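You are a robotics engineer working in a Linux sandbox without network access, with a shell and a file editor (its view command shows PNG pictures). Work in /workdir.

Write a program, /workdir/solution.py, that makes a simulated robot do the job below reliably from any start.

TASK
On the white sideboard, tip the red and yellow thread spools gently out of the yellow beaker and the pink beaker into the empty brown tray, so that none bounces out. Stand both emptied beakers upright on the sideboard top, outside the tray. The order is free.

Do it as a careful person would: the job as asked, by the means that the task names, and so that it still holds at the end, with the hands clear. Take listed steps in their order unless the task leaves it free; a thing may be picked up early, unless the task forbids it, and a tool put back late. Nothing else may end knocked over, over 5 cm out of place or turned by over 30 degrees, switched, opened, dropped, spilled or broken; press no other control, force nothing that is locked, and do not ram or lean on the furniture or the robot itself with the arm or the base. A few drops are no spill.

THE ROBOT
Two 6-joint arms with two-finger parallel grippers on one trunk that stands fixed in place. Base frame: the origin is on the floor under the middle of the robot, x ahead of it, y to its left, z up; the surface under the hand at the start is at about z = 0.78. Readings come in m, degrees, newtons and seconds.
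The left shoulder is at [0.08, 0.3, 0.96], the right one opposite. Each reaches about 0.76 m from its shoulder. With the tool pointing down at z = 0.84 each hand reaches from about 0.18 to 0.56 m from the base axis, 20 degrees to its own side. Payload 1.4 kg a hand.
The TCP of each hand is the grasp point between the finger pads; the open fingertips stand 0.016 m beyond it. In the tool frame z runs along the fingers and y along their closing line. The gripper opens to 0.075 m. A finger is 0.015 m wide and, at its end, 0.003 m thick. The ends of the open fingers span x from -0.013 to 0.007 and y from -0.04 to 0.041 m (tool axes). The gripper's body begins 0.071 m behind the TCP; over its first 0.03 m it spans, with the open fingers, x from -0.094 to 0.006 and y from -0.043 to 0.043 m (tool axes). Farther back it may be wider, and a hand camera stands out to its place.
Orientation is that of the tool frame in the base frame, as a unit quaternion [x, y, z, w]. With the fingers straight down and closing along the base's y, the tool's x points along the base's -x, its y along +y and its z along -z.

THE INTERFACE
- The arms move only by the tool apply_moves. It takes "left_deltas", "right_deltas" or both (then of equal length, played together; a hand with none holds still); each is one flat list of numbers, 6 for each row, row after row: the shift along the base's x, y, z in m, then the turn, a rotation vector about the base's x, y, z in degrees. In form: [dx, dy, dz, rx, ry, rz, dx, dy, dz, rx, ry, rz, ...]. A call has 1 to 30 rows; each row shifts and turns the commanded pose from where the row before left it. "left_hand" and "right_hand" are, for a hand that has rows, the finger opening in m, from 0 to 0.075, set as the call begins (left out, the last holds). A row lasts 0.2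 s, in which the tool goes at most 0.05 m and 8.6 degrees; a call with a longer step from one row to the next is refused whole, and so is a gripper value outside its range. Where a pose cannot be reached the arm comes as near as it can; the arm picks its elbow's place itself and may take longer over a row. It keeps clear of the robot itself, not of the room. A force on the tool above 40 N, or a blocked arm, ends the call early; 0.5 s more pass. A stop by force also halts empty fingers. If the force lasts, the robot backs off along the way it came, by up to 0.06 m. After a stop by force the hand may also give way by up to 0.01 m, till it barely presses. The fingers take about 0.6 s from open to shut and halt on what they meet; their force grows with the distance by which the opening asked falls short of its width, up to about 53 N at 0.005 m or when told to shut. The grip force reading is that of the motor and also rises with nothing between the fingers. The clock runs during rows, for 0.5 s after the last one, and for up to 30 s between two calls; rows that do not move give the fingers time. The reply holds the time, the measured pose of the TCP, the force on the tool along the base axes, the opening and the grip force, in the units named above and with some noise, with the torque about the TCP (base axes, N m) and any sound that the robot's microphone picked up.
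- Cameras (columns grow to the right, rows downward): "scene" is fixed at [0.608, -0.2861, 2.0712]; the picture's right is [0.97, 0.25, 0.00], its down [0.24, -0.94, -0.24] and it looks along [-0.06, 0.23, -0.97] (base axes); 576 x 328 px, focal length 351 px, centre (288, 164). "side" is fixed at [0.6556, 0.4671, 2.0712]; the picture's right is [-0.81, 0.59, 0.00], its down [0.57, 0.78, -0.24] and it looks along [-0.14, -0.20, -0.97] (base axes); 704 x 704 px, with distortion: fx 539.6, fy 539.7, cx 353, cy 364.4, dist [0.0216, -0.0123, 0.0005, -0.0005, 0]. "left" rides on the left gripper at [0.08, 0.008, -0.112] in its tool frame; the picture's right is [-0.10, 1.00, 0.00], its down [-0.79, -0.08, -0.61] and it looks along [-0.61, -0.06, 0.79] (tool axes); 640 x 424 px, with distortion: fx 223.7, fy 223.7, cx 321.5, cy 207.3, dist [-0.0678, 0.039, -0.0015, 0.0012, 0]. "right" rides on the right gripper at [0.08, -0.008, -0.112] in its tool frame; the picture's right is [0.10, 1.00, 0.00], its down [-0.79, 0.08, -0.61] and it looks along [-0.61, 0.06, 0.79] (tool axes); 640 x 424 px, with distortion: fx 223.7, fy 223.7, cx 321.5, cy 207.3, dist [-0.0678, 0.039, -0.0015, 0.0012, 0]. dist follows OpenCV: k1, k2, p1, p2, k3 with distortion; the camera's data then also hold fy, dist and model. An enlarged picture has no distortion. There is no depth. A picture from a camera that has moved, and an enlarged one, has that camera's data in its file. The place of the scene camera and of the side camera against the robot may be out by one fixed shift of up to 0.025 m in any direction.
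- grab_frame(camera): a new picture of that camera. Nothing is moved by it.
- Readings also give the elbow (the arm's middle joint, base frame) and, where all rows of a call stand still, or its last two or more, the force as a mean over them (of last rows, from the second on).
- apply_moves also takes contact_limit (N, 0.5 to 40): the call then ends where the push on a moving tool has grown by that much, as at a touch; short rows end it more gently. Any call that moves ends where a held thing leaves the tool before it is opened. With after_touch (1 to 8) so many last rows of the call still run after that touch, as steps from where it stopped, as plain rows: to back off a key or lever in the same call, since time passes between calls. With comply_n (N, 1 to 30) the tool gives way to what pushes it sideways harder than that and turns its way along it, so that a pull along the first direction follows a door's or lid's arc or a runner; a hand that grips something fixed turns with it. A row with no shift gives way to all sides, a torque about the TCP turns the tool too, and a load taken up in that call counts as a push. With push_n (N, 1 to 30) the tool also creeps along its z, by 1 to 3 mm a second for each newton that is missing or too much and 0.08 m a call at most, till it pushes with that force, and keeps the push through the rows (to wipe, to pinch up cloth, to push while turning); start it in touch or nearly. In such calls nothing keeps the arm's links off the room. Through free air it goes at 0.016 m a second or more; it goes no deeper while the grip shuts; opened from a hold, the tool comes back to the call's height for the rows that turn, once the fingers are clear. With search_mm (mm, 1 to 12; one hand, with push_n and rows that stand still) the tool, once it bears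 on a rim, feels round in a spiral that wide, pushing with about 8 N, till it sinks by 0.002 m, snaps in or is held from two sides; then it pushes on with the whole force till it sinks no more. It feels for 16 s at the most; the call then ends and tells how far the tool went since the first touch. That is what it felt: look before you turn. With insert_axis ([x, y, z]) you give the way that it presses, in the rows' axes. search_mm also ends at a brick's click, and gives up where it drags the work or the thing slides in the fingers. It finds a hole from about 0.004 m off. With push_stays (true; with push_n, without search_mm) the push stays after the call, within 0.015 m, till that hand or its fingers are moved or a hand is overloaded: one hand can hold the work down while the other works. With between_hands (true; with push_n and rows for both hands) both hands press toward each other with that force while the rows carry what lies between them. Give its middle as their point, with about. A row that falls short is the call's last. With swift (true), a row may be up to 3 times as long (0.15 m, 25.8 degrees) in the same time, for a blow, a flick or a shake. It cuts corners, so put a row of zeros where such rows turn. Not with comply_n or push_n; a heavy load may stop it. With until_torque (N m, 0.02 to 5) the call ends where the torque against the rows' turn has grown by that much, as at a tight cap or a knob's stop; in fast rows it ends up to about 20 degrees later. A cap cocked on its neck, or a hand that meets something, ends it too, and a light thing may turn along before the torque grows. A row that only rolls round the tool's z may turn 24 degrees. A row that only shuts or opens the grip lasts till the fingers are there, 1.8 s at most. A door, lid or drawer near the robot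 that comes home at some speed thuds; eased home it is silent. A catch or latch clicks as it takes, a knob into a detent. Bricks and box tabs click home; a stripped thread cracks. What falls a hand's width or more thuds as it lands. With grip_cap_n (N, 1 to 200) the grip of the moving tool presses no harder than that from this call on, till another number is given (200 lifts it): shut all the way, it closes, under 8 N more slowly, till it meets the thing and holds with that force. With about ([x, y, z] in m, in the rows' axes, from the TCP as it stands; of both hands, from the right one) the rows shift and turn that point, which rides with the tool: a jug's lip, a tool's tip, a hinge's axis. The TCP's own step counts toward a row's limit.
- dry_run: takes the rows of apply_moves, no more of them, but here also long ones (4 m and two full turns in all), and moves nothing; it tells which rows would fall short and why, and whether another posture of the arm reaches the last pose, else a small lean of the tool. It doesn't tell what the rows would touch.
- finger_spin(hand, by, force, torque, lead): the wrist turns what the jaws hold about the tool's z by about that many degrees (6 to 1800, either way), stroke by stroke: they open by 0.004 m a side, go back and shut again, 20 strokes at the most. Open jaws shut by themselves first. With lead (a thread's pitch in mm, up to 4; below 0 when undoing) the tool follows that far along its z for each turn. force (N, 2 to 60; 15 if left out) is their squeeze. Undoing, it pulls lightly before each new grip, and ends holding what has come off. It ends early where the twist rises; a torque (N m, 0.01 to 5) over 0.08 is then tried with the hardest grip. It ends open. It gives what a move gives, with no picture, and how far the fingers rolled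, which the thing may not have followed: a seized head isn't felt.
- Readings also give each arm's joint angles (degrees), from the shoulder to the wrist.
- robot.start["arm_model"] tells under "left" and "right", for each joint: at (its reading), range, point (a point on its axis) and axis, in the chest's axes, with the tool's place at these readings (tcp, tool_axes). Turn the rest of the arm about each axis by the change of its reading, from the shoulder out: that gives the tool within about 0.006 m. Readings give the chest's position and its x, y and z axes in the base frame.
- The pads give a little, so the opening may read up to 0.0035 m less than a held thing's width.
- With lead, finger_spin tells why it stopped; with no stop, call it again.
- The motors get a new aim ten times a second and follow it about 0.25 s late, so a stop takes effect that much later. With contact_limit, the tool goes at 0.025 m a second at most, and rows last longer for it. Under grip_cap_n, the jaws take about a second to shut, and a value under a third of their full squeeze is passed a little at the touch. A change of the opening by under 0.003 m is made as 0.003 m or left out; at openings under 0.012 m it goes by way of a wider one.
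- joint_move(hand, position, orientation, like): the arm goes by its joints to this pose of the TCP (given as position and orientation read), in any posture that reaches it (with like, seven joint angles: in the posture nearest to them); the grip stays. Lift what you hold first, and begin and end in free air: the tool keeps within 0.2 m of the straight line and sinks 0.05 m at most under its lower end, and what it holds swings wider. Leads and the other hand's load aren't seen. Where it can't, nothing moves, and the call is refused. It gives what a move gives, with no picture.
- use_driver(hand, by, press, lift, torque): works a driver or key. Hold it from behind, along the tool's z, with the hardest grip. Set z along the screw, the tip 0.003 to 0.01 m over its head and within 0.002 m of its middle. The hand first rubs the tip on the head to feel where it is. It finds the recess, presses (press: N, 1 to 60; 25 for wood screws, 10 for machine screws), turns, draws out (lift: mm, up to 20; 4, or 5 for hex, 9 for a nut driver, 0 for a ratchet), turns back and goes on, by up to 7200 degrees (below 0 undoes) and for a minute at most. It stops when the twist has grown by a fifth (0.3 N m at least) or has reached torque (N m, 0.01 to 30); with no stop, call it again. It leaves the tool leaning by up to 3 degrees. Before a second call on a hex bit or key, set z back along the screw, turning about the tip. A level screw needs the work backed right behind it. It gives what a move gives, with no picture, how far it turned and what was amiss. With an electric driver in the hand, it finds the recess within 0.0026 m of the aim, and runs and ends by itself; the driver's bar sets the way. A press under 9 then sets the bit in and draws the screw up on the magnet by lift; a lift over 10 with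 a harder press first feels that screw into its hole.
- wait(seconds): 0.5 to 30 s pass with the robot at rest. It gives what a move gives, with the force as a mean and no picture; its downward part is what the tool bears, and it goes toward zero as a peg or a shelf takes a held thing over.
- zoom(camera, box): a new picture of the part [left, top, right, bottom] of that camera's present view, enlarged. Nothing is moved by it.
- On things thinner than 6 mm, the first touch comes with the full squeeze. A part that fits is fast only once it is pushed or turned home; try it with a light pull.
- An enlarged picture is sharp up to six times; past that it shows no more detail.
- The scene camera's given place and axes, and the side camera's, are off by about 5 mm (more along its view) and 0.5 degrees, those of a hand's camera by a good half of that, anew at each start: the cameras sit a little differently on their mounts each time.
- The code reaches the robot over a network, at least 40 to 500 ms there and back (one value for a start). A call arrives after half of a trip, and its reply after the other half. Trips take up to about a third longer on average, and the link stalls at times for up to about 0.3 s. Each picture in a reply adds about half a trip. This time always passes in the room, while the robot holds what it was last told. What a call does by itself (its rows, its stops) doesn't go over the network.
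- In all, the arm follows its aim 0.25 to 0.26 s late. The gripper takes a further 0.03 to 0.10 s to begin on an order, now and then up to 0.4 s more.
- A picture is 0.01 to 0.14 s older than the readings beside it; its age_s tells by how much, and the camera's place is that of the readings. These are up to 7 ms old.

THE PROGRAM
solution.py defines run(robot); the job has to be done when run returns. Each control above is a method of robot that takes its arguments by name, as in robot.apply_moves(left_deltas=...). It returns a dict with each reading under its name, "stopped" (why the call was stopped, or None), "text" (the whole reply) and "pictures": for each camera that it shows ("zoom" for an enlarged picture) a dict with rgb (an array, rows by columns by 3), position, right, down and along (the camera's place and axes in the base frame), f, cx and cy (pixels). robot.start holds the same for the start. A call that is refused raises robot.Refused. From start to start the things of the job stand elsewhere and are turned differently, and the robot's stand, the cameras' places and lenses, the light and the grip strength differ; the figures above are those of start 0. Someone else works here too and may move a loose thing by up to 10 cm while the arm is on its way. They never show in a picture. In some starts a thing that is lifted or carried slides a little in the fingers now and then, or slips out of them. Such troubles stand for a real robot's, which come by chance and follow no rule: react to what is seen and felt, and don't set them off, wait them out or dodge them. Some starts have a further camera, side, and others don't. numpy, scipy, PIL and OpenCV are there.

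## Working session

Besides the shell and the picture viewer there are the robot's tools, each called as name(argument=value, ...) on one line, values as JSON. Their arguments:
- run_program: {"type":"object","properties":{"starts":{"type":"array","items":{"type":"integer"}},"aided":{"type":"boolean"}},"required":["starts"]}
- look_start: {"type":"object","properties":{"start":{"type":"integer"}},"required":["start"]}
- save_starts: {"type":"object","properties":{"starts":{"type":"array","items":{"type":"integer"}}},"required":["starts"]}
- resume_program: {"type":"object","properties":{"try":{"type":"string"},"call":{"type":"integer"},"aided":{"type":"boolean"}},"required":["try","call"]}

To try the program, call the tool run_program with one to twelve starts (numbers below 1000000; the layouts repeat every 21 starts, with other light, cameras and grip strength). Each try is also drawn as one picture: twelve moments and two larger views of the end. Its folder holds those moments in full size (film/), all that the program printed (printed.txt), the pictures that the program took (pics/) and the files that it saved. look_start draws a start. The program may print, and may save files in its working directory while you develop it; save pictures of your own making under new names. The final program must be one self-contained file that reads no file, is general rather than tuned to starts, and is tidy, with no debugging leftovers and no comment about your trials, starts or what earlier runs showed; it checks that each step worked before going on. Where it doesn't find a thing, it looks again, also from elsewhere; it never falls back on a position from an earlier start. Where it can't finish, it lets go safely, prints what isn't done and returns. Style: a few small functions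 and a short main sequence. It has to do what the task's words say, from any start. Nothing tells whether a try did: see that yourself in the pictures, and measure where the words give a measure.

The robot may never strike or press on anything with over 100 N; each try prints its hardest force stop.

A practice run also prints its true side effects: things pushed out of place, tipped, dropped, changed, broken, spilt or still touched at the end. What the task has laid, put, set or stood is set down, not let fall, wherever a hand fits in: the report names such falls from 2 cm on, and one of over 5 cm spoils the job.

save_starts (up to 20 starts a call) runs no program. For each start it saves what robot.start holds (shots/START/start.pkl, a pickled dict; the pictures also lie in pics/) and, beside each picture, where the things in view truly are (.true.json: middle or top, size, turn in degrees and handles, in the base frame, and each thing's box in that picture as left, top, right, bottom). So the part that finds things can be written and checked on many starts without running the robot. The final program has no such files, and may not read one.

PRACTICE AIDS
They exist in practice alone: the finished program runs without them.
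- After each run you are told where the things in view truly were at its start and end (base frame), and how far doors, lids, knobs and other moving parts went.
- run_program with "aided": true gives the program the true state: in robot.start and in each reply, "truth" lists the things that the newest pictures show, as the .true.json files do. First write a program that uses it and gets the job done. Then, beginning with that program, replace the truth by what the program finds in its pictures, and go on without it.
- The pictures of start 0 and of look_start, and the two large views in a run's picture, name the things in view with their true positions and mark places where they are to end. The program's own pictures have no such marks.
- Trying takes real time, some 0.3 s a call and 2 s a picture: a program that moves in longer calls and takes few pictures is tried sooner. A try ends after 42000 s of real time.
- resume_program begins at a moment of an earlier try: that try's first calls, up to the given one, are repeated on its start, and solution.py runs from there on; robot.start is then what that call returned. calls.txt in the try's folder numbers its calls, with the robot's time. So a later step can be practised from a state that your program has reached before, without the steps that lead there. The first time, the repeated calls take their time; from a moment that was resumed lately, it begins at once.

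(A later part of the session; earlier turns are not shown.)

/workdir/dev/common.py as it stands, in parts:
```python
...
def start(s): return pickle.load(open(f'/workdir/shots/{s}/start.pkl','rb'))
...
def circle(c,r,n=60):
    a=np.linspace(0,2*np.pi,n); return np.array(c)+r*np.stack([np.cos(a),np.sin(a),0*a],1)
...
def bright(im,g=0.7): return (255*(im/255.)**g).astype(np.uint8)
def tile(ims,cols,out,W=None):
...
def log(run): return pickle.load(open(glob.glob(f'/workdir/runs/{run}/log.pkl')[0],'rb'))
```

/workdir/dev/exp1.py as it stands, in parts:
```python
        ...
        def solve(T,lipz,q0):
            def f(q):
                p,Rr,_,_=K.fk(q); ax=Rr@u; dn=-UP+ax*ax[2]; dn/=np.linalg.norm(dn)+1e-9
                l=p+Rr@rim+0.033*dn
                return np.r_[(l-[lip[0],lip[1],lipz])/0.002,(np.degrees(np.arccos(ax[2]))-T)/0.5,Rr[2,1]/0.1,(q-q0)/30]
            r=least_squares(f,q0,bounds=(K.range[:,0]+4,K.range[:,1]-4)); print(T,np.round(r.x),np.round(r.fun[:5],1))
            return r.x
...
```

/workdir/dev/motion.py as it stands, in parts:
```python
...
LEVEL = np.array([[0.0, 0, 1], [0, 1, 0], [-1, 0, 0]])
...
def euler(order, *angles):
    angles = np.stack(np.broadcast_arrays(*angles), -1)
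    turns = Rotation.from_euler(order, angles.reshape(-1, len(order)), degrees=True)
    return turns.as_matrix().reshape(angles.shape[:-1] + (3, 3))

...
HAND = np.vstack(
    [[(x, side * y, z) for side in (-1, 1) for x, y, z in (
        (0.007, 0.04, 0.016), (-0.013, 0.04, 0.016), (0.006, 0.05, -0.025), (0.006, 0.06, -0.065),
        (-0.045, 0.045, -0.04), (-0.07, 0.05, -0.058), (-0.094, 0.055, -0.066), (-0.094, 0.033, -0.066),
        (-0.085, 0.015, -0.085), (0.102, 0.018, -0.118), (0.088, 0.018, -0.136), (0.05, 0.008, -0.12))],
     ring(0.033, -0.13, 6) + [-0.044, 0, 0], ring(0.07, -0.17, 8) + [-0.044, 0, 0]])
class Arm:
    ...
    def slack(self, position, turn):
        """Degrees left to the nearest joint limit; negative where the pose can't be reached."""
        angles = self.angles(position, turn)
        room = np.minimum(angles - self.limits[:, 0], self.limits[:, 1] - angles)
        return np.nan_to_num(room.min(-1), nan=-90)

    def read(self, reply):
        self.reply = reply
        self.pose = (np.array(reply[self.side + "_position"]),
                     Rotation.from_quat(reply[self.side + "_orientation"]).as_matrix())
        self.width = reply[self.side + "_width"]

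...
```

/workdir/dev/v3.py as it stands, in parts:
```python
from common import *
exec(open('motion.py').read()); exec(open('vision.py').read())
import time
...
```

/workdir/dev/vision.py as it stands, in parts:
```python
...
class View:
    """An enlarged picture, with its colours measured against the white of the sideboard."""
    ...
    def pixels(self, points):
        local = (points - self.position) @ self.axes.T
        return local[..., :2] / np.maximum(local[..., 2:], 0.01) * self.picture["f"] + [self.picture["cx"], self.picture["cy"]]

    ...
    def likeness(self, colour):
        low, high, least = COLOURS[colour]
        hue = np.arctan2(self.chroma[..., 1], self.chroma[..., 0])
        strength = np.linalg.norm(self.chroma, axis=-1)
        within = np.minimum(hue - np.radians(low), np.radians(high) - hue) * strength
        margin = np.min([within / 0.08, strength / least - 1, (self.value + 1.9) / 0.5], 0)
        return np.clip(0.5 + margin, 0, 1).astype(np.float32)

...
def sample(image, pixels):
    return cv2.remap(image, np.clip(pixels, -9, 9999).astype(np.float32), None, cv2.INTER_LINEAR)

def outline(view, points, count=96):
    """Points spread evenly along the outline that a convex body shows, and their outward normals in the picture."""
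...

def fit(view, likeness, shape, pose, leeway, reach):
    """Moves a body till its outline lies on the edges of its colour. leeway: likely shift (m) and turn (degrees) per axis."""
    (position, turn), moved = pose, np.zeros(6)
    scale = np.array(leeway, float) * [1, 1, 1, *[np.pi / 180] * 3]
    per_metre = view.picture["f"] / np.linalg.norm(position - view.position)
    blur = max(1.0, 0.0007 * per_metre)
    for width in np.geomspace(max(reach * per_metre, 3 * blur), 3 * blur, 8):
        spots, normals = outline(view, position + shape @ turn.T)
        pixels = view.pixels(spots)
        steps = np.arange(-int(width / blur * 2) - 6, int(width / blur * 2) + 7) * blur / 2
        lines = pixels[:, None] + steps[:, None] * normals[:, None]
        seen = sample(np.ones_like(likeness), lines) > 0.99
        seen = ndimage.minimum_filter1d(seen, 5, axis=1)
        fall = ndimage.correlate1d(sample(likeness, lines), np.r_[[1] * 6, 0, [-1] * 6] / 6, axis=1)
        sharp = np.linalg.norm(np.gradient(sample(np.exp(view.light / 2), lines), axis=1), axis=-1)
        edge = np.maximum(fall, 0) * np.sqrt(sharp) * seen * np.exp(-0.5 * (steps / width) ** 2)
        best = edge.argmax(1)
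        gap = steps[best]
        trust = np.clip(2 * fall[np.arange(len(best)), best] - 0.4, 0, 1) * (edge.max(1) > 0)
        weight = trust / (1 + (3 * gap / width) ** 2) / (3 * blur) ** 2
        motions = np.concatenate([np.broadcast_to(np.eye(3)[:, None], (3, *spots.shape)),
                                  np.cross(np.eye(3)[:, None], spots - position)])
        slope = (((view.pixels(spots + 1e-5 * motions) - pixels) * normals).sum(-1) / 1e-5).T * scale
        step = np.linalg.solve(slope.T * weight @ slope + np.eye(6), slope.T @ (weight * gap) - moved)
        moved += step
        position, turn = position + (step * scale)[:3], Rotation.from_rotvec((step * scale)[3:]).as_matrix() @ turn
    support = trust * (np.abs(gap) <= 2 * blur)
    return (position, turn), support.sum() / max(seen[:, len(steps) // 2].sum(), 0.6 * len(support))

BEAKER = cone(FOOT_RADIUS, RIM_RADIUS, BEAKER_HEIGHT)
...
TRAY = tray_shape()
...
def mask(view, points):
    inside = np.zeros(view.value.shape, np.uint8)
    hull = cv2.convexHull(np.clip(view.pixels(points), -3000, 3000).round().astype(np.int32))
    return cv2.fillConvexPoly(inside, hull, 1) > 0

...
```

```bash
cd /workdir/dev; python3 - <<'E'
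s=open('vision.py').read()
s=s.replace("def fit(view, likeness, shape, pose, leeway, reach):","def fit(view, likeness, shape, pose, leeway, reach, hidden=False):")
s=s.replace("seen = sample(np.ones_like(likeness), lines) > 0.99","seen = sample(np.ones_like(likeness) - hidden, lines) > 0.99")
open('vision.py','w').write(s)
E
cat > v4.py <<'E'
from common import *
exec(open('motion.py').read()); exec(open('vision.py').read())
S=(0,2,3,7,9,11,14,15,18,19); ims=[]; rng=np.random.default_rng(0); errs={}
for s in S:
    L=log(f'006_start{s}')
    for e in L:
        if e['tag'] in('entry','T106','T124'):
            v=View(e['pic']); p,R=e['pose']; col='pink' if e['cam']=='left' else 'yellow'
            fr=(euler("Y",26)@LEVEL).T
            b0=(p+R@fr@[0,0,.0425-.06],R@fr)
            b,bs=fit(v,v.likeness(col),BEAKER,b0,[.01,.01,.01,6,6,6],0.015)
            tr=[t for t in L[0]['truth']+e['truth'] if 'tray' in t['name']][-1]
            tb=min([t for t in e['truth'] if 'beaker' in t['name']],key=lambda t:np.linalg.norm(t['centre']-b[0]))
            tp=np.array(tr['centre'])+rng.normal(0,1,3)*[.012,.012,0]; tR=euler("Z",tr['yaw'])
            hid=mask(v,b[0]+BEAKER*1.05@b[1].T)|mask(v,p+np.vstack([HAND[:9],HAND[12:21],[[.02,.065,-.07],[.02,-.065,-.07],[-.1,0,-.2]]])@R.T)
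            sh=tp-p+TRAY@tR.T
            (q,Q),ts=fit(v,v.likeness('brown'),sh,(p,np.eye(3)),[.02,.02,.01,3,3,3],0.04,hid)
            T=(q+Q@(tp-p),Q@tR)
            rel=tR@T[1].T@(b[0]-T[0])+tr['centre']; tilt=np.degrees(np.arccos(T[1][:,2]@b[1][:,2]))
            err=np.r_[(rel-tb['centre'])*1000,tilt-tb['tilt']]; errs.setdefault(e['tag'],[]).append(err)
            if e['tag']=='entry':
                print(s,e['cam'],f'{bs:.2f} {ts:.2f}','raw',((b[0]-tb['centre'])*1000).round(),round(np.degrees(np.arccos(b[1][2,2]))-tb['tilt']),'fit',err.round(),'inhand',(b0[1].T@(b[0]-b0[0])*1000).round(),np.degrees(np.arcsin(b0[1].T@b[1][:,2])[:2]).round())
                im=bright(v.picture['rgb']).copy(); im[hid]=im[hid]*0.7
                for sp,po in((BEAKER,b),(TRAY,T)):
                    for u in v.pixels(outline(v,po[0]+sp@po[1].T,200)[0]): cv2.circle(im,tuple(u.round().astype(int).tolist()),1,(0,255,0),-1)
                ims.append(im)
for k,x in errs.items(): print(k,np.mean(x,0).round(1),np.std(x,0).round(1),np.abs(x).max(0).round())
tile(ims[:16],4,'t.png',W=470)
E
python3 v4.py
```

```text
0 left 0.92 0.73 raw [-2. -1.  3.] 5 fit [2. 1. 3. 3.] inhand [ 8. -0. -0.] [-2. -0.]
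0 right 0.76 0.60 raw [1. 4. 7.] 3 fit [-1.  2.  3.  2.] inhand [ 0. -1.  7.] [-0. -3.]
2 left 0.96 0.75 raw [-1. -6.  4.] 1 fit [-1.  2.  3.  0.] inhand [ 2. -0. -6.] [1. 2.]
2 right 0.88 0.76 raw [ 2.  3. -8.] -2 fit [ 1.  2.  5. -1.] inhand [  6.  -1. -11.] [ 3. -1.]
3 left 0.90 0.53 raw [-4. -0. 17.] 7 fit [ 1. 10.  9.  7.] inhand [-8. -0.  6.] [1. 3.]
3 right 0.95 0.77 raw [2. 2. 9.] 2 fit [3. 0. 1. 1.] inhand [-4.  3. -5.] [ 1. -1.]
9 left 0.86 0.82 raw [-3. -8.  0.] 2 fit [-1.  0.  2.  2.] inhand [ 3. -1.  4.] [-1.  0.]
9 right 0.93 0.83 raw [1. 4. 7.] 5 fit [-1. -0.  0.  2.] inhand [-1.  3.  8.] [-1. -3.]
11 left 0.41 0.58 raw [15. -3.  1.] 2 fit [ 14.  12. -10.   3.] inhand [6. 2. 1.] [-1. -0.]
11 right 0.88 0.37 raw [-1. -2.  8.] 0 fit [-16.  -3.  14.  -2.] inhand [-4. -0. -1.] [ 1. -1.]
14 left 0.95 0.89 raw [ 2. -1. -2.] 0 fit [-1. -2.  2. -2.] inhand [  4.  -1. -12.] [ 2. -2.]
14 right 0.59 0.41 raw [ -7. -19.  12.] -1 fit [ 8. -2. 10.  1.] inhand [-7.  0. -3.] [3. 2.]
15 left 0.97 0.83 raw [-5. -6.  9.] 0 fit [-1. -2.  2.  0.] inhand [-6.  1.  4.] [-0. -2.]
15 right 0.94 0.74 raw [ 2. -1. -7.] 0 fit [ 1. -1.  3.  0.] inhand [ 6.  2. -7.] [2. 0.]
18 left 0.81 0.75 raw [ 3. -9.  8.] 3 fit [-0.  1.  3.  1.] inhand [-1. -5.  7.] [-1.  1.]
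18 right 0.74 0.80 raw [-4.  5.  1.] 1 fit [-2.  1.  2.  2.] inhand [ 2. -2.  2.] [-2. -1.]
19 left 0.92 0.83 raw [1. 3. 0.] 0 fit [1. 2. 2. 0.] inhand [ 1. -2. -9.] [2. 0.]
19 right 0.90 0.54 raw [0. 3. 4.] 3 fit [1. 0. 4. 3.] inhand [0. 0. 6.] [ 0. -2.]
entry [0.4 1.3 3.1 1.2] [5.5 3.7 4.7 2. ] [16. 12. 14.  7.]
T106 [1.4 3.7 4.1 1.7] [4.8 7.2 5.  2.2] [12. 25. 22.  7.]
T124 [0.  2.8 3.8 0.7] [6.3 9.5 3.5 1.9] [19. 38. 16.  4.]
```

View /workdir/dev/t.png

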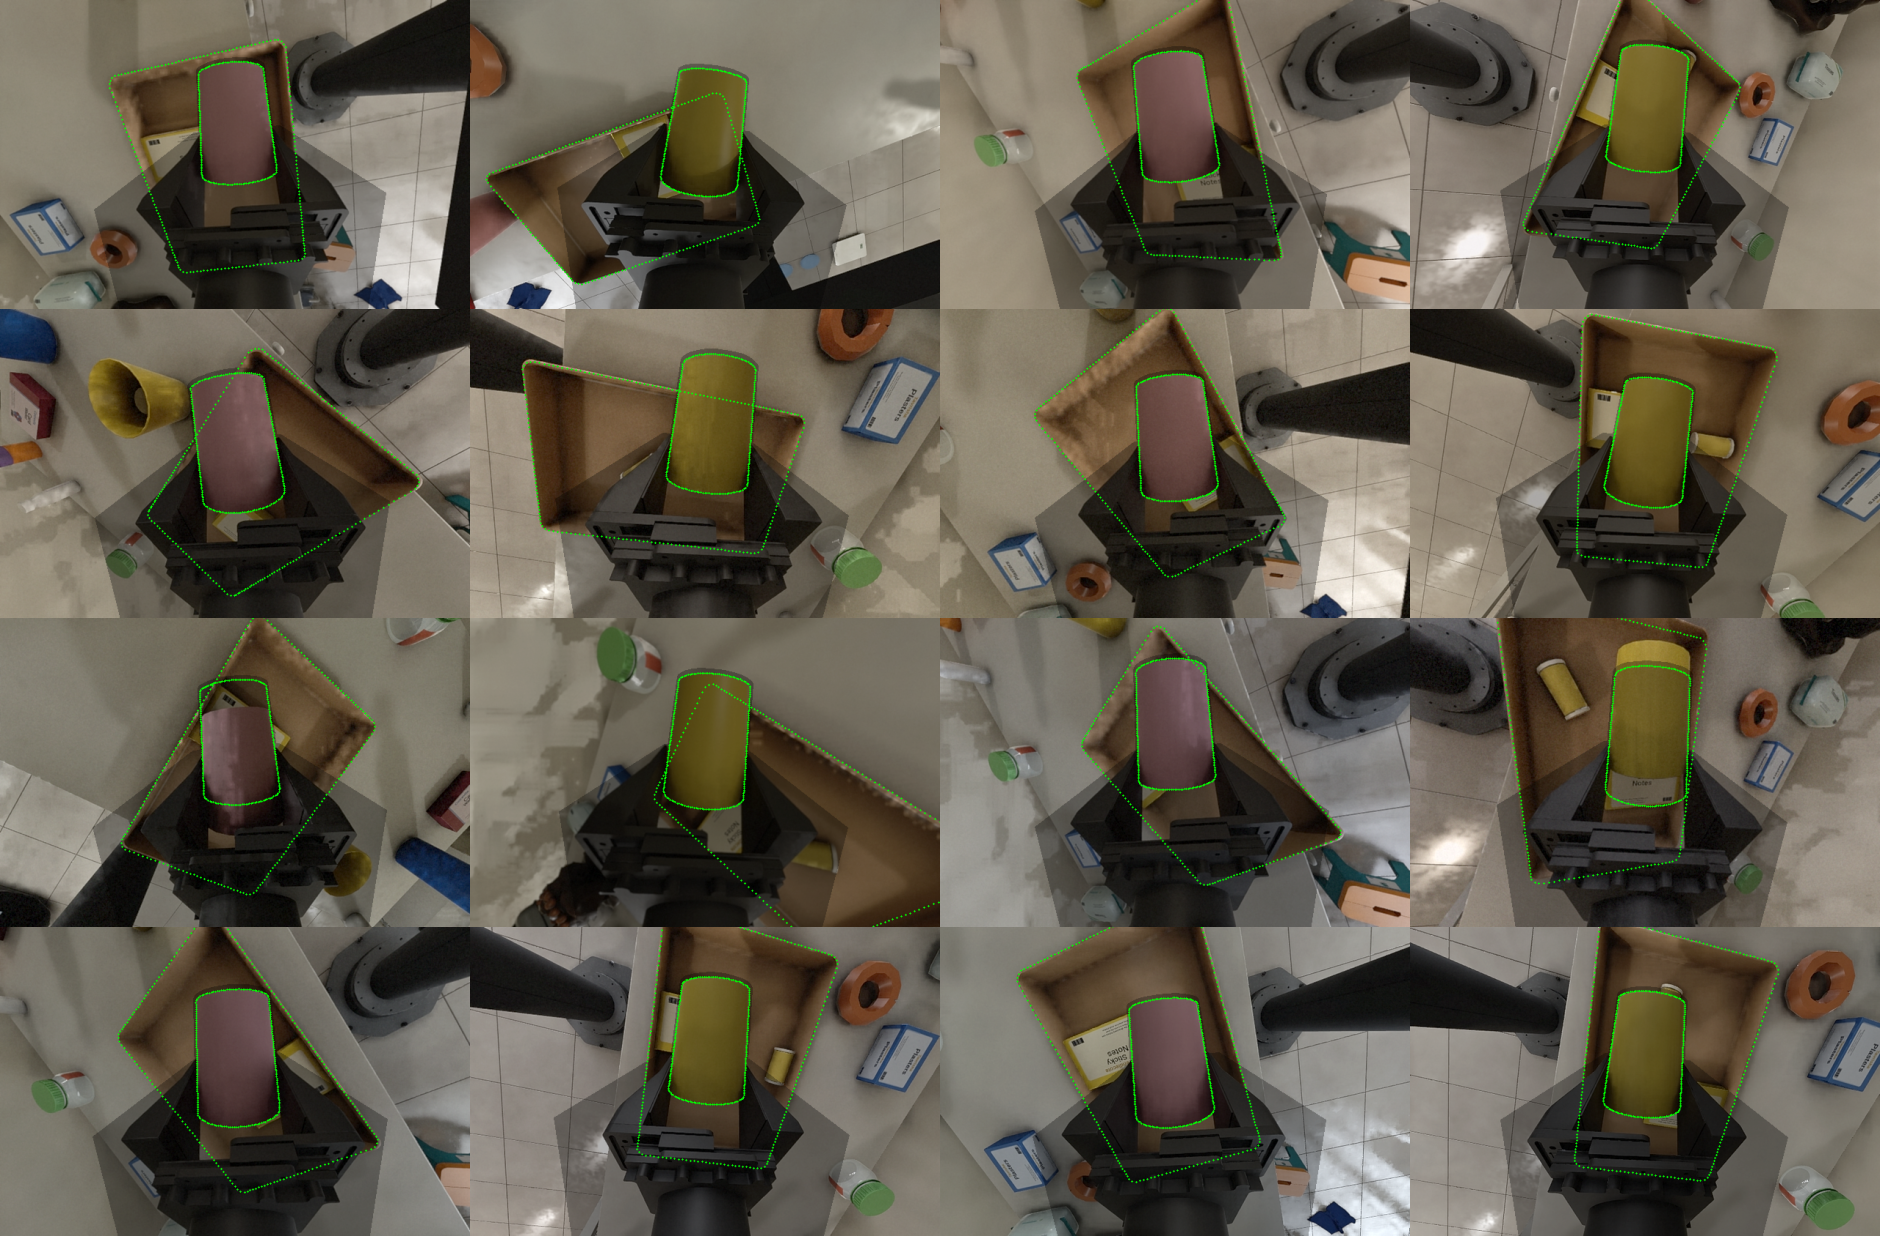

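```bash
cd /workdir/dev; for s in 0 3 11 14 19; do grep -E "^(lifted|entry|T106|T124|above)" ../runs/006_start$s/printed.txt | sed -E 's/true-read.*lag/lag/; s/ w .*//' | tr '\n' ' ' | sed -E 's/ +/ /g'; echo; done; grep settle ../runs/006_start3/printed.txt; cat > v5.py <<'E'
from common import *
exec(open('motion.py').read())
class R: start=start(0)
a=Arm(R,'left'); print(a.limits.round(), a.base, a.links)
for x,y in ((.42,.3),(.52,.3),(.6,.3),(.52,.1),(.62,.0)):
    print(x,y,end=' ')
    for th in (26,16,0):
        hs=np.arange(0,360,15); best=[]
        for h in hs:
            Rr=euler("ZYZ",h,85,np.array([-25,-12,0,12,25.]))@euler("Y",th)@LEVEL
            best.append(a.slack(np.array([x,y,.812]),Rr).max())
        print(th,''.join('#' if b>8 else '+' if b>2 else '.' for b in best),end='  ')
    print()
E
python3 v5.py
```

```text
lifted lag [-3. 1. -9.] entry lag [-1. 3. -0.] T106 lag [ 2. -2. 12.] T124 lag [-2. -0. -1.] above lag [-4. -2. -3.] lifted lag [ -3. -0. -11.] entry lag [-1. -2. 1.] T106 lag [-0. -2. -7.] T124 lag [ -1. -2. -13.] above lag [ 1. -1. 0.] 
lifted lag [ -4. 1. -10.] entry lag [1. 2. 2.] T106 lag [ 0. -0. 4.] T124 lag [-0. -2. 3.] above lag [-2. -2. -0.] lifted lag [-4. 0. -9.] entry lag [ 0. -4. 1.] T106 lag [0. 1. 2.] T124 lag [-1. 1. 1.] above lag [-2. 1. 0.] 
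lifted lag [ -4. -0. -11.] entry lag [-1. 0. 3.] T106 lag [ 1. -0. 7.] T124 lag [ 0. -0. -2.] above lag [-1. -1. 0.] lifted lag [ -4. -1. -11.] entry lag [-0. -1. -2.] T106 lag [ 2. 1. 12.] T124 lag [ 2. -0. 10.] above lag [-1. -2. -0.] 
lifted lag [ -5. 2. -12.] entry lag [1. 4. 0.] T106 lag [1. 0. 4.] T124 lag [ 1. -0. 3.] above lag [-2. -1. 1.] lifted lag [ -4. -1. -12.] entry lag [ 2. -5. 1.] T106 lag [-0. 1. 3.] T124 lag [-1. 0. 2.] above lag [-3. 2. 0.] 
lifted lag [ -4. 0. -10.] entry lag [-1. 0. -0.] T106 lag [ 2. -0. 4.] T124 lag [ 2. 0. -2.] above lag [-2. -1. -1.] lifted lag [-4. -1. -9.] entry lag [ 1. -2. 1.] T106 lag [1. 0. 2.] T124 lag [1. 1. 4.] above lag [-1. 1. -1.] 
  settle [ 1.4 -0.6  2.6] [-1.   0.1 -0.7]
  settle [-3.   0.5 -0.4] [ 1.2 -0.3  2.6]
  settle [-0.9 -2.1  1.6] [-1.   0.2 -2. ]
  settle [1.3 0.1 2.7] [-0.3 -0.3 -0.7]
  settle [-2.8  0.  -0.4] [1.5 0.1 2.2]
  settle [-0.8  1.4  1.5] [-0.9 -0.2 -1. ]
[[-173.  148.]
 [-178.   28.]
 [  10.  161.]
 [ -74.  102.]
 [ -88.   88.]
 [-118.  118.]] [0.06   0.2999 0.96  ] [0.02000025 0.26403602 0.25223899 0.0739688 ]
0.42 0.3 26 #########.......########  16 #########.......########  0 ########+.......+#######  
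0.52 0.3 26 ...######.......######..  16 ..######+.......+######.  0 ########+.......+#######  
0.6 0.3 26 .....####.......####....  16 ....####+.......+####...  0 ..######.........######.  
0.52 0.1 26 ...####.......+####.....  16 ..#####........#####....  0 #######........#########  
0.62 0.0 26 ......#.......+#........  16 .....+#.......+#........  0 ........................  
```

```bash
cd /workdir/dev; cat > p1_base.py <<'E'
"""Tips the thread spools out of two beakers into the tray and stands the beakers back on the sideboard.

Poses are 4 x 4 matrices in the base frame, lengths are in metres and angles in degrees.
The fixed cameras give the layout; the hand's own camera guides every grip, pour and set-down.
"""
from dataclasses import dataclass

import cv2
import numpy as np
from numpy.linalg import inv, norm
from scipy import ndimage
from scipy.spatial.transform import Rotation

TOP = 0.78
BEAKER_HEIGHT, FOOT_RADIUS, RIM_RADIUS = 0.085, 0.027, 0.0345
SPOOL_RADIUS, THREAD_LENGTH = 0.0135, 0.043
TRAY_SIZE, TRAY_HEIGHT, TRAY_WALL, TRAY_FLOOR = np.array([0.30, 0.20]), 0.04, 0.008, 0.004
OPEN, GRIP_FORCE = 0.075, 15
UP = np.array([0.0, 0.0, 1.0])

CELL = 0.004
GRID = np.stack(np.meshgrid(np.arange(0.2, 0.95, CELL), np.arange(-0.6, 0.6, CELL), indexing="ij"), -1)
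WORK_AREA = (np.abs(GRID - [0.53, 0]) < [0.23, 0.5]).all(-1)

# Lowest hue, highest hue and least saturation, relative to the sideboard's white.
COLOURS = {"yellow": (66, 105, 0.3), "pink": (-70, 22, 0.13), "brown": (27, 66, 0.18), "red": (-15, 27, 0.4)}


class Trouble(Exception):
    """A step didn't go as planned."""


# Geometry

def unit(vector):
    return vector / norm(vector, axis=-1, keepdims=True)


def heading_of(vector):
    return np.degrees(np.arctan2(vector[..., 1], vector[..., 0]))


def shift(x=0.0, y=0.0, z=0.0):
    offset = np.stack(np.broadcast_arrays(x, y, z), -1)
    pose = np.tile(np.eye(4), offset.shape[:-1] + (1, 1))
    pose[..., :3, 3] = offset
    return pose


def turn(order, *angles):
    angles = np.stack(np.broadcast_arrays(*angles), -1)
    pose = shift(np.zeros(angles.shape[:-1]))
    rotation = Rotation.from_euler(order, angles.reshape(-1, len(order)), degrees=True)
    pose[..., :3, :3] = rotation.as_matrix().reshape(angles.shape[:-1] + (3, 3))
    return pose


def pose_of(position, rotation):
    pose = shift(*position)
    pose[:3, :3] = rotation.as_matrix()
    return pose


def placed(pose, points):
    return points @ np.swapaxes(pose[..., :3, :3], -1, -2) + pose[..., None, :3, 3]


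def step_between(start, end):
    """The shift and the rotation vector that lead from one pose to another."""
    spin = Rotation.from_matrix(end[:3, :3] @ start[:3, :3].T).as_rotvec(degrees=True)
    return end[:3, 3] - start[:3, 3], spin


def close(first, second, metres, degrees):
    offset, spin = step_between(first, second)
    return norm(offset) < metres and norm(spin) < degrees


def upright(pose):
    return pose[2, 2] > 0.95


def combinations(*choices):
    return [values.ravel() for values in np.meshgrid(*choices, indexing="ij")]


def ring(radius, height, count):
    angles = np.linspace(0, 2 * np.pi, count, endpoint=False)
    return np.stack([radius * np.cos(angles), radius * np.sin(angles), np.full(count, height)], 1)


def cone(foot, top, length, rings=2, count=32):
    return np.vstack([ring(*level, count) for level in np.linspace([foot, -length / 2], [top, length / 2], rings)])


def slab(size, height, rounding):
    corners = placed(turn("Z", 11.25), ring(rounding, 0, 16))
    edge = corners + np.sign(corners) * [*(size / 2 - rounding), 0]
    return np.vstack([edge - UP * height / 2, edge + UP * height / 2])


def level(height):
    return np.dstack([GRID, np.full(GRID.shape[:2], height)])


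def cells(points):
    index = np.round((points[..., :2] - GRID[0, 0]) / CELL).astype(int)
    return np.clip(index[..., 0], 0, GRID.shape[0] - 1), np.clip(index[..., 1], 0, GRID.shape[1] - 1)


def hull_mask(shape, pixels):
    hull = cv2.convexHull(np.clip(pixels, -3000, 3000).round().astype(np.int32))
    return cv2.fillConvexPoly(np.zeros(shape, np.uint8), hull, 1) > 0


def footprint(points):
    return hull_mask(GRID.shape[:2], (points[:, 1::-1] - GRID[0, 0, ::-1]) / CELL)


def distance_from(mask):
    return ndimage.distance_transform_edt(~mask) * CELL if mask.any() else np.ones(mask.shape)


# The things of the job and the hand

@dataclass(eq=False)
class Thing:
    name: str
    colour: str
    shape: np.ndarray  # points of its convex hull, about its middle
    size: float        # about a third of its width
    rests: list        # the turns in which it may rest


LYING = 90 - np.degrees(np.arctan2(RIM_RADIUS - FOOT_RADIUS, BEAKER_HEIGHT))
TRAY = Thing("brown tray", "brown", slab(TRAY_SIZE, TRAY_HEIGHT, 0.012), 0.06, [*turn("Z", np.arange(0, 180, 30))])
BEAKERS = [Thing(colour + " beaker", colour, cone(FOOT_RADIUS, RIM_RADIUS, BEAKER_HEIGHT), 0.022,
                 [np.eye(4), *turn("ZY", np.arange(0, 360, 45), LYING)]) for colour in ("pink", "yellow")]
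SPOOLS = [Thing(colour + " spool", colour, cone(SPOOL_RADIUS, SPOOL_RADIUS, THREAD_LENGTH), 0.01,
                [np.eye(4), *turn("ZY", np.arange(0, 180, 45), 90)]) for colour in ("red", "yellow")]

# Points on the outside of the gripper, its camera and the wrist, in the tool frame.
FINGERS = np.array([(x, side * y, z) for side in (-1, 1) for x, y, z in (
    (0.007, 0.04, 0.016), (-0.013, 0.04, 0.016), (0.006, 0.045, -0.005), (0.006, 0.05, -0.025),
    (0.006, 0.055, -0.045), (0.006, 0.06, -0.065), (-0.029, 0.042, -0.012), (-0.045, 0.045, -0.04),
    (-0.07, 0.05, -0.058), (-0.094, 0.055, -0.066), (-0.094, 0.033, -0.066), (-0.094, 0.01, -0.071))])
CAMERA = np.array([(x, side * y, z) for side in (-1, 1) for x, y, z in (
    (0.102, 0.018, -0.118), (0.088, 0.018, -0.136), (0.075, 0.018, -0.105), (0.05, 0.008, -0.12))])
WRIST = np.vstack([ring(0.033, -0.13, 6), ring(0.07, -0.17, 12)]) - [0.044, 0, 0]
HAND = np.vstack([FINGERS, CAMERA, WRIST])

# The tool pointing along x with its camera underneath, and the grips that follow from it in a thing's frame.
LEVEL = turn("Y", 90)
SIDE_GRIP = shift(z=0.06 - BEAKER_HEIGHT / 2) @ turn("Y", 26) @ LEVEL
TOP_GRIPS = LEVEL @ turn("YZ", *combinations([-15, 0, 15], [0, 180]))


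def resting(thing, x, y, rest, floor=TOP):
    """The pose of a thing that rests on the floor with its middle above x, y."""
    return shift(x, y, floor - placed(rest, thing.shape)[..., 2].min(-1)) @ rest

E
cat > p2_see.py <<'E'

# Seeing

def sample(image, pixels):
    return cv2.remap(image, np.clip(pixels, -9, 9999).astype(np.float32), None, cv2.INTER_LINEAR)


def camera_pose(picture):
    axes = np.transpose([picture["right"], picture["down"], picture["along"]])
    return pose_of(picture["position"], Rotation.from_matrix(axes))


def project(picture, points):
    local = (points - picture["position"]) @ np.transpose([picture["right"], picture["down"], picture["along"]])
    return local[..., :2] / np.maximum(local[..., 2:], 0.01) * picture["f"] + [picture["cx"], picture["cy"]]


class View:
    """A new picture of a camera, or of the part that shows some points, in colours relative to the sideboard."""

    def __init__(self, robot, camera, points=None):
        whole = robot.start["pictures"][camera]
        size = whole["rgb"].shape[1::-1]
        box = np.r_[0, 0, size]
        if points is not None:
            pixels = project(whole, points)
            part = np.clip(np.r_[pixels.min(0), pixels.max(0)], 0, size * 2)
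            box = part if min(part[2:] - part[:2]) > 30 else box
        self.camera = camera
        self.picture = robot.zoom(camera=camera, box=box.round().astype(int).tolist())["pictures"]["zoom"]
        self.position = np.array(self.picture["position"])
        # How far the sideboard's height and level may seem to be off.
        self.doubt = (0.015, 4, 4) if camera in ("left", "right") else (0.004, 0.5, 0.5)
        rgb = cv2.GaussianBlur(self.picture["rgb"].astype(np.float32), (0, 0), 0.7) + 6
        self.tones = np.sqrt(rgb)
        colours = np.log(np.dstack([rgb[..., :2] / rgb[..., 1:], rgb.max(-1)]))
        colours -= self.white_of(colours)
        self.hue, self.saturation, self.value = heading_of(colours), norm(colours[..., :2], axis=-1), colours[..., 2]

    def white_of(self, colours):
        top = self.at(colours, level(TOP))
        top = top[top[..., 2] > 0] if (top[..., 2] > 0).sum() > 300 else colours.reshape(-1, 3)
        top = top[top[:, 2] >= np.median(top[:, 2])]
        white = np.median(top, 0)
        for _ in range(3):
            apart = norm(top[:, :2] - white[:2], axis=-1)
            white = np.median(top[apart <= np.median(apart)], 0)
        return white

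    def pixels(self, points):
        return project(self.picture, points)

    def at(self, image, points):
        return sample(image, self.pixels(points))

    def mask(self, points):
        return hull_mask(self.value.shape, self.pixels(points))

    def likeness(self, colour):
        """How well each pixel matches a colour, from 0 to 1."""
        low, high, least = COLOURS[colour]
        within = np.radians(np.minimum(self.hue - low, high - self.hue)) * self.saturation
        margin = np.min([within / 0.08, self.saturation / least - 1, (self.value + 1.9) / 0.5], 0)
        return np.clip(0.5 + margin, 0, 1).astype(np.float32)


def outline(view, points, count=96):
    """Spots spread evenly along the outline of a convex body, and their outward normals in the picture."""
    pixels = view.pixels(points)
    hull = cv2.convexHull(pixels.astype(np.float32), returnPoints=False).ravel()
    following = np.roll(hull, -1)
    sides = pixels[following] - pixels[hull]
    ends = np.r_[0, np.cumsum(norm(sides, axis=1))]
    along = np.interp((np.arange(count) + 0.5) / count * ends[-1], ends, np.arange(len(ends)))
    side, part = along.astype(int), along[:, None] % 1
    return points[hull[side]] * (1 - part) + points[following[side]] * part, unit(sides[side, ::-1] * [1, -1])


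def nearest_edges(view, likeness, visible, pixels, normals, width, grain):
    """For each pixel: how far out along its normal the colour ends, how clearly, and whether it is in view."""
    reach = int(2 * width / grain) + 6
    steps = np.arange(-reach, reach + 1) * grain / 2
    lines = pixels[:, None] + steps[:, None] * normals[:, None]
    seen = ndimage.minimum_filter1d(sample(visible, lines) > 0.99, 5, axis=1)
    fall = ndimage.correlate1d(sample(likeness, lines), np.r_[[1] * 6, 0, [-1] * 6] / 6, axis=1)
    sharpness = norm(np.gradient(sample(view.tones, lines), axis=1), axis=-1)
    edge = np.maximum(fall, 0) * np.sqrt(sharpness) * seen * np.exp(-0.5 * (steps / width) ** 2)
    best = edge.argmax(1)
    trust = np.clip(2 * fall[np.arange(len(best)), best] - 0.4, 0, 1) * (edge.max(1) > 0)
    return steps[best], trust, seen[:, reach]


def fit(view, likeness, visible, thing, pose, leeway, pivot):
    """Moves a thing till its outline lies on the edges of its colour; gives the pose and the share that does."""
    scale, moved = np.r_[leeway[:3], np.radians(leeway[3:])], np.zeros(6)
    per_metre = view.picture["f"] / norm(pose[:3, 3] - view.position)
    grain = max(1.0, 0.0007 * per_metre)
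    for width in np.geomspace(max(thing.size * per_metre, 3 * grain), 3 * grain, 8):
        spots, normals = outline(view, placed(pose, thing.shape))
        pixels = view.pixels(spots)
        gaps, trust, seen = nearest_edges(view, likeness, visible, pixels, normals, width, grain)
        weights = trust / (1 + (3 * gaps / width) ** 2) / (3 * grain) ** 2
        middle = pose[:3, 3] if pivot is None else pivot
        axes = np.eye(3) if thing is TRAY else np.eye(3) - np.outer(pose[:3, 2], pose[:3, 2])
        motions = np.vstack([np.eye(3)[:, None] + 0 * spots, np.cross(axes[:, None], spots - middle)])
        slopes = ((view.pixels(spots + 1e-5 * motions) - pixels) * normals).sum(-1) / 1e-5 * scale[:, None]
        step = np.linalg.solve(slopes * weights @ slopes.T + np.eye(6), slopes @ (weights * gaps) - moved)
        moved += step
        offset, spin = np.split(step * scale, 2)
        pose = pose_of(middle + offset, Rotation.from_rotvec(spin @ axes)) @ shift(*-middle) @ pose
    least_in_view = 0.3 if pivot is not None else 0.7
    return pose, (trust * (np.abs(gaps) <= 2 * grain)).sum() / max(seen.sum(), least_in_view * len(seen))


def mouth_agreement(view, beaker, pose):
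    """Whether the dark part of a beaker's picture is the mouth that this pose would show, from -1 to 1."""
    points = placed(pose, beaker.shape)
    rim = points[len(points) // 2:]
    body = cv2.erode(view.mask(points).astype(np.uint8), np.ones((5, 5))) > 0
    if body.sum() < 20:
        return 0.0
    mouth = view.mask(rim)[body] & ((view.position - rim[0]) @ pose[:3, 2] > 0)
    dark = view.value[body] < np.percentile(view.value[body], 90) - 0.8
    return (2.0 * mouth - 1) @ dark / max(dark.sum(), 0.1 * len(dark))


def best_fit(view, thing, guesses, leeway, hidden=False, pivot=None):
    """The best pose that fitting from the guesses leads to, or None if the picture bears none of them out."""
    likeness = view.likeness(thing.colour)
    visible = np.ones_like(likeness) - hidden
    best, best_score = None, 0.5 if thing is TRAY else 0.6
    for guess in guesses:
        pose, score = fit(view, likeness, visible, thing, guess, leeway, pivot)
        if thing in BEAKERS:
            score += 0.15 * mouth_agreement(view, thing, pose)
        if score > best_score:
            best, best_score = pose, score
    return best


def find(view, thing, region, hidden=False):
    """Looks for a thing, in any way that it may rest, at the strongest patches of its colour in a region."""
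    colour = view.at(view.likeness(thing.colour) * ~np.asarray(hidden), level(TOP + min(2 * thing.size, 0.03)))
    smooth = ndimage.gaussian_filter(colour * region, thing.size / CELL)
    peaks = (smooth == ndimage.maximum_filter(smooth, int(3 * thing.size / CELL))) & (smooth > 0.25)
    places = GRID[peaks][np.argsort(-smooth[peaks])[:8]]
    guesses = [resting(thing, x, y, rest) for x, y in places for rest in thing.rests]
    return best_fit(view, thing, guesses, (0.03, 0.03, *view.doubt, 25), hidden)

E
cat > off.py <<'E'
from common import *
import time
for f in ('p1_base.py','p2_see.py'): exec(open('/workdir/dev/'+f).read())
class Fake:
    def __init__(s,pic,cam): s.pic=pic; s.start={'pictures':{cam:pic}}
    def zoom(s,**k): return {'pictures':{'zoom':s.pic}}
def V(e): return View(Fake(e['pic'],e['cam']),e['cam'])
SC=[]
_fit=fit
def fit(*a):
    r=_fit(*a); SC.append(r); return r
def paint(im,v,thing,pose,col=(0,255,0)):
    for u in v.pixels(outline(v,placed(pose,thing.shape),100 if thing.size>.02 else 24)[0]):
        if np.abs(u).max()<5000: cv2.circle(im,tuple(u.round().astype(int).tolist()),1,col,-1)
S=(0,2,3,7,9,11,14,15,18,19)
E
cat > v6.py <<'E'
from off import *
ims=[]
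for s in S:
    L=log(f'006_start{s}')
    es=[e for e in L if e['tag']=='tray']
    for e in es[:1]+es[2:]+[e for e in L if e['tag']=='area'][3:]:
        v=V(e); SC.clear(); T=find(v,TRAY,WORK_AREA); out=f"{s} {e['tag']} {e['cam']:5s} tray {max(r[1] for r in SC):.2f}"
        if T is None: print(out,'NONE'); continue
        im=bright(v.picture['rgb']).copy(); paint(im,v,TRAY,T)
        region=footprint(placed(T,TRAY.shape)); tr=[t for t in e['truth'] if 'tray' in t['name']][0]; off=T[:3,3]-tr['centre']
        sp=[np.array(t['centre'])+off for t in e['truth'] if 'spool' in t['name']]; sp=[c for c in sp if region[cells(c)]]
        for th in SPOOLS:
            SC.clear(); t0=time.time(); P=find(v,th,region)
            near=lambda p: any(norm(p[:2,3]-c[:2])<0.025 for c in sp)
            out+=f" | {th.colour} true {max([r[1] for r in SC if near(r[0])],default=0):.2f} false {max([r[1] for r in SC if not near(r[0])],default=0):.2f}"
            if P is not None: paint(im,v,th,P,(0,255,255))
        print(out,len(sp))
        if e is es[-2] and len(es)>2: ims.append(im)
tile(ims,3,'t.png',W=576)
E
python3 v6.py
```

```text
0 tray scene tray 0.74 | red true 0.00 false 0.00 | yellow true 0.00 false 0.51 0
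0 tray scene tray 0.44 NONE
0 tray side  tray 0.41 NONE
0 area scene tray 0.84 | red true 0.97 false 0.38 | yellow true 0.84 false 0.62 2
2 tray scene tray 0.76 | red true 0.00 false 0.00 | yellow true 0.00 false 0.51 0
2 tray scene tray 0.75 | red true 0.71 false 0.00 | yellow true 0.75 false 0.50 2
2 tray side  tray 0.76 | red true 0.66 false 0.00 | yellow true 0.66 false 0.51 2
2 area scene tray 0.80 | red true 0.97 false 0.00 | yellow true 0.87 false 0.69 2
3 tray scene tray 0.60 | red true 0.00 false 0.00 | yellow true 0.00 false 0.55 0
3 tray scene tray 0.60 | red true 0.99 false 0.00 | yellow true 0.99 false 0.55 2
3 tray side  tray 0.63 | red true 0.58 false 0.31 | yellow true 0.64 false 0.50 2
3 area scene tray 0.67 | red true 0.97 false 0.00 | yellow true 0.96 false 0.66 2
7 tray scene tray 0.71 | red true 0.00 false 0.00 | yellow true 0.00 false 0.54 0Traceback (most recent call last):
  File "/workdir/dev/v6.py", line 18, in <module>
    if e is es[-2] and len(es)>2: ims.append(im)
            ~~^^^^
IndexError: list index out of range
```

View /workdir/dev/t.png

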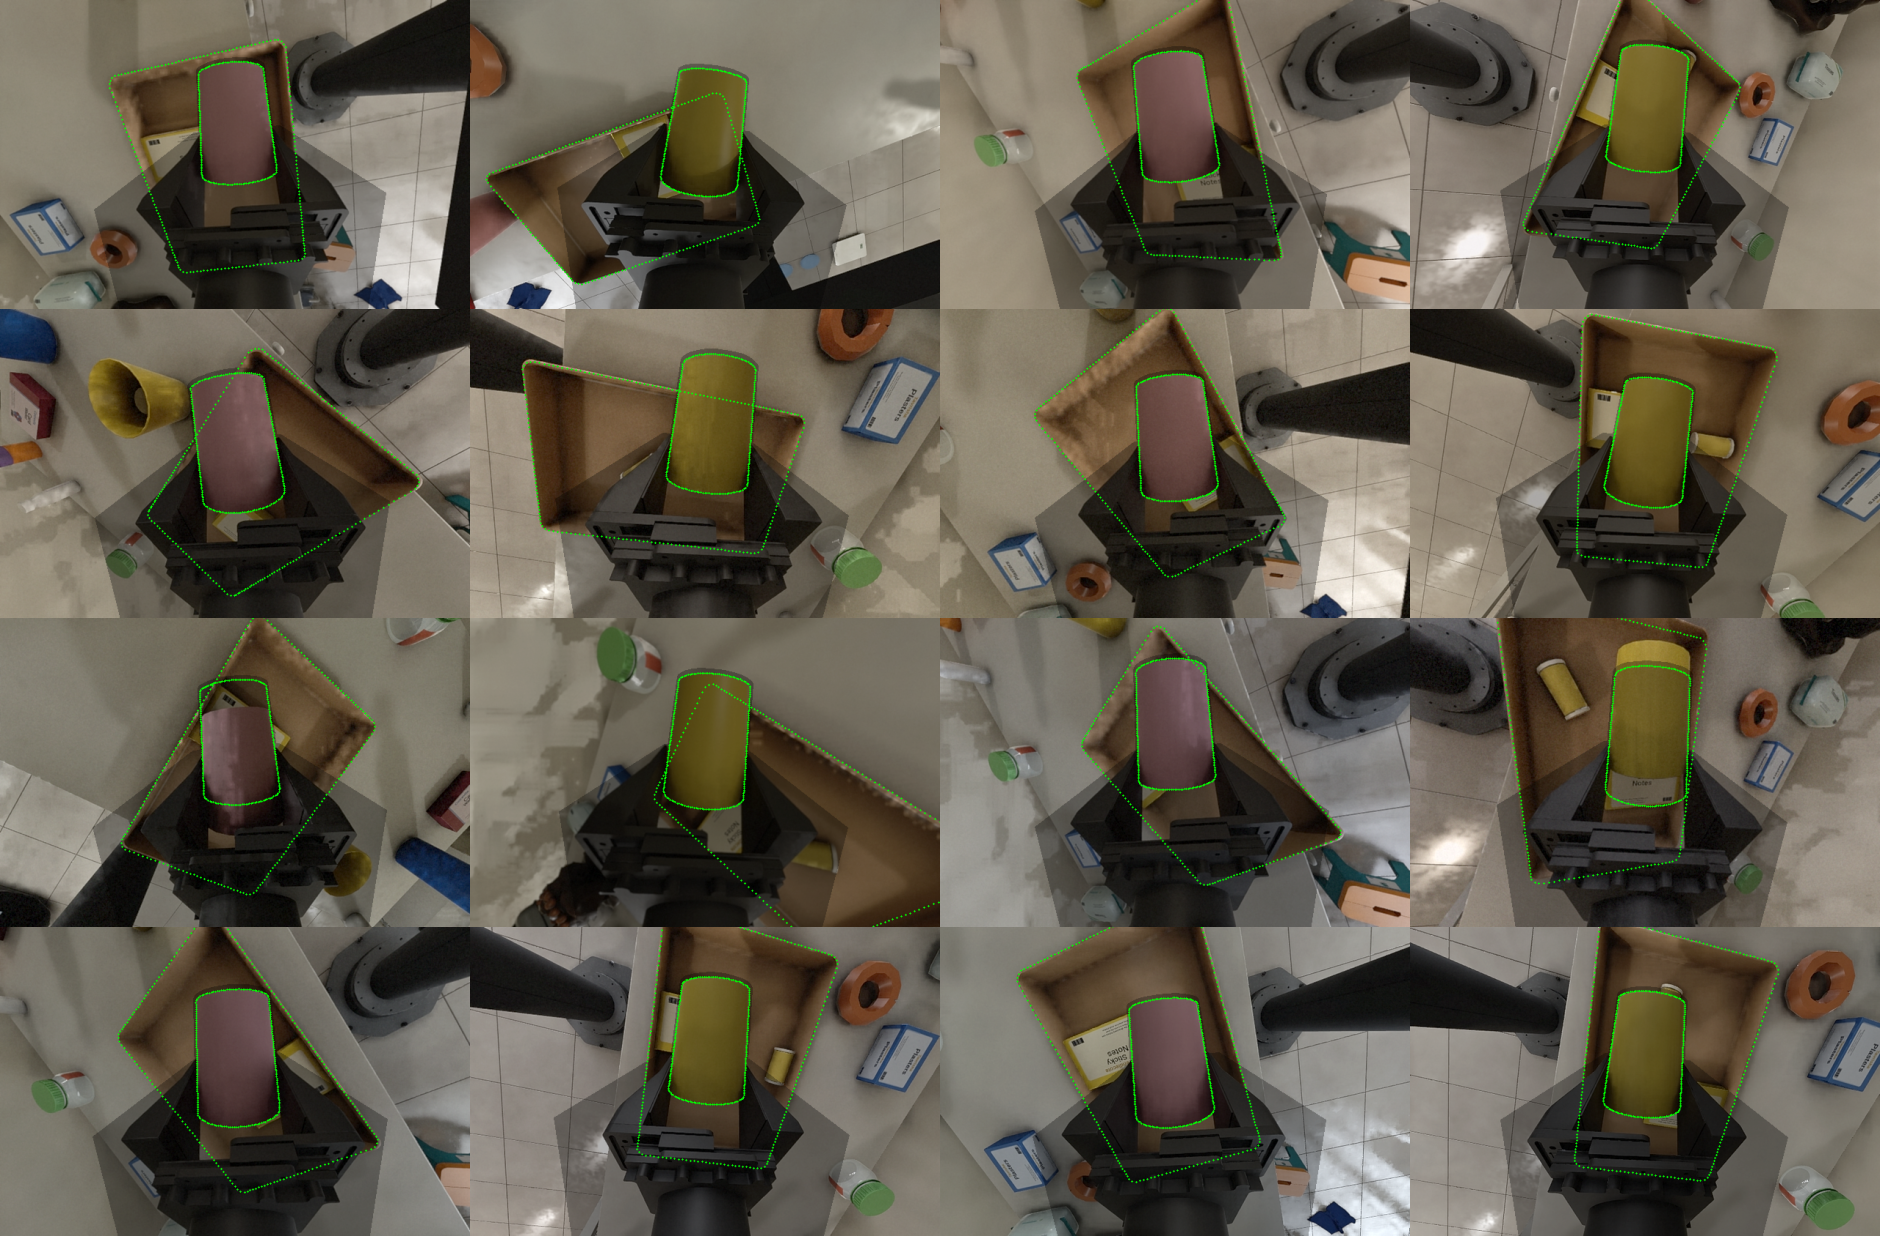

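```bash
cd /workdir/dev; cat > v7.py <<'E'
from off import *
ims=[]
for s in (0,3,11,15):
    es=[e for e in log(f'006_start{s}') if e['tag']=='tray']
    e=es[2]; v=V(e); SC.clear(); find(v,TRAY,WORK_AREA); T=max(SC,key=lambda r:r[1])[0]
    im=bright(v.picture['rgb']).copy(); paint(im,v,TRAY,T)
    m=v.likeness('yellow')[...,None]*[255,255,0]+v.likeness('red')[...,None]*[255,0,0]+v.likeness('brown')[...,None]*[0,120,255]
    m=np.clip(m,0,255).astype(np.uint8); paint(m,v,TRAY,T)
    c=v.pixels(T[:3,3]).astype(int); x0=int(np.clip(c[0]-170,0,576-340))
    ims+=[im[:,x0:x0+340],m[:,x0:x0+340]]
tile(ims,4,'t.png',W=400)
E
python3 v7.py
```

```text
(no output)
```

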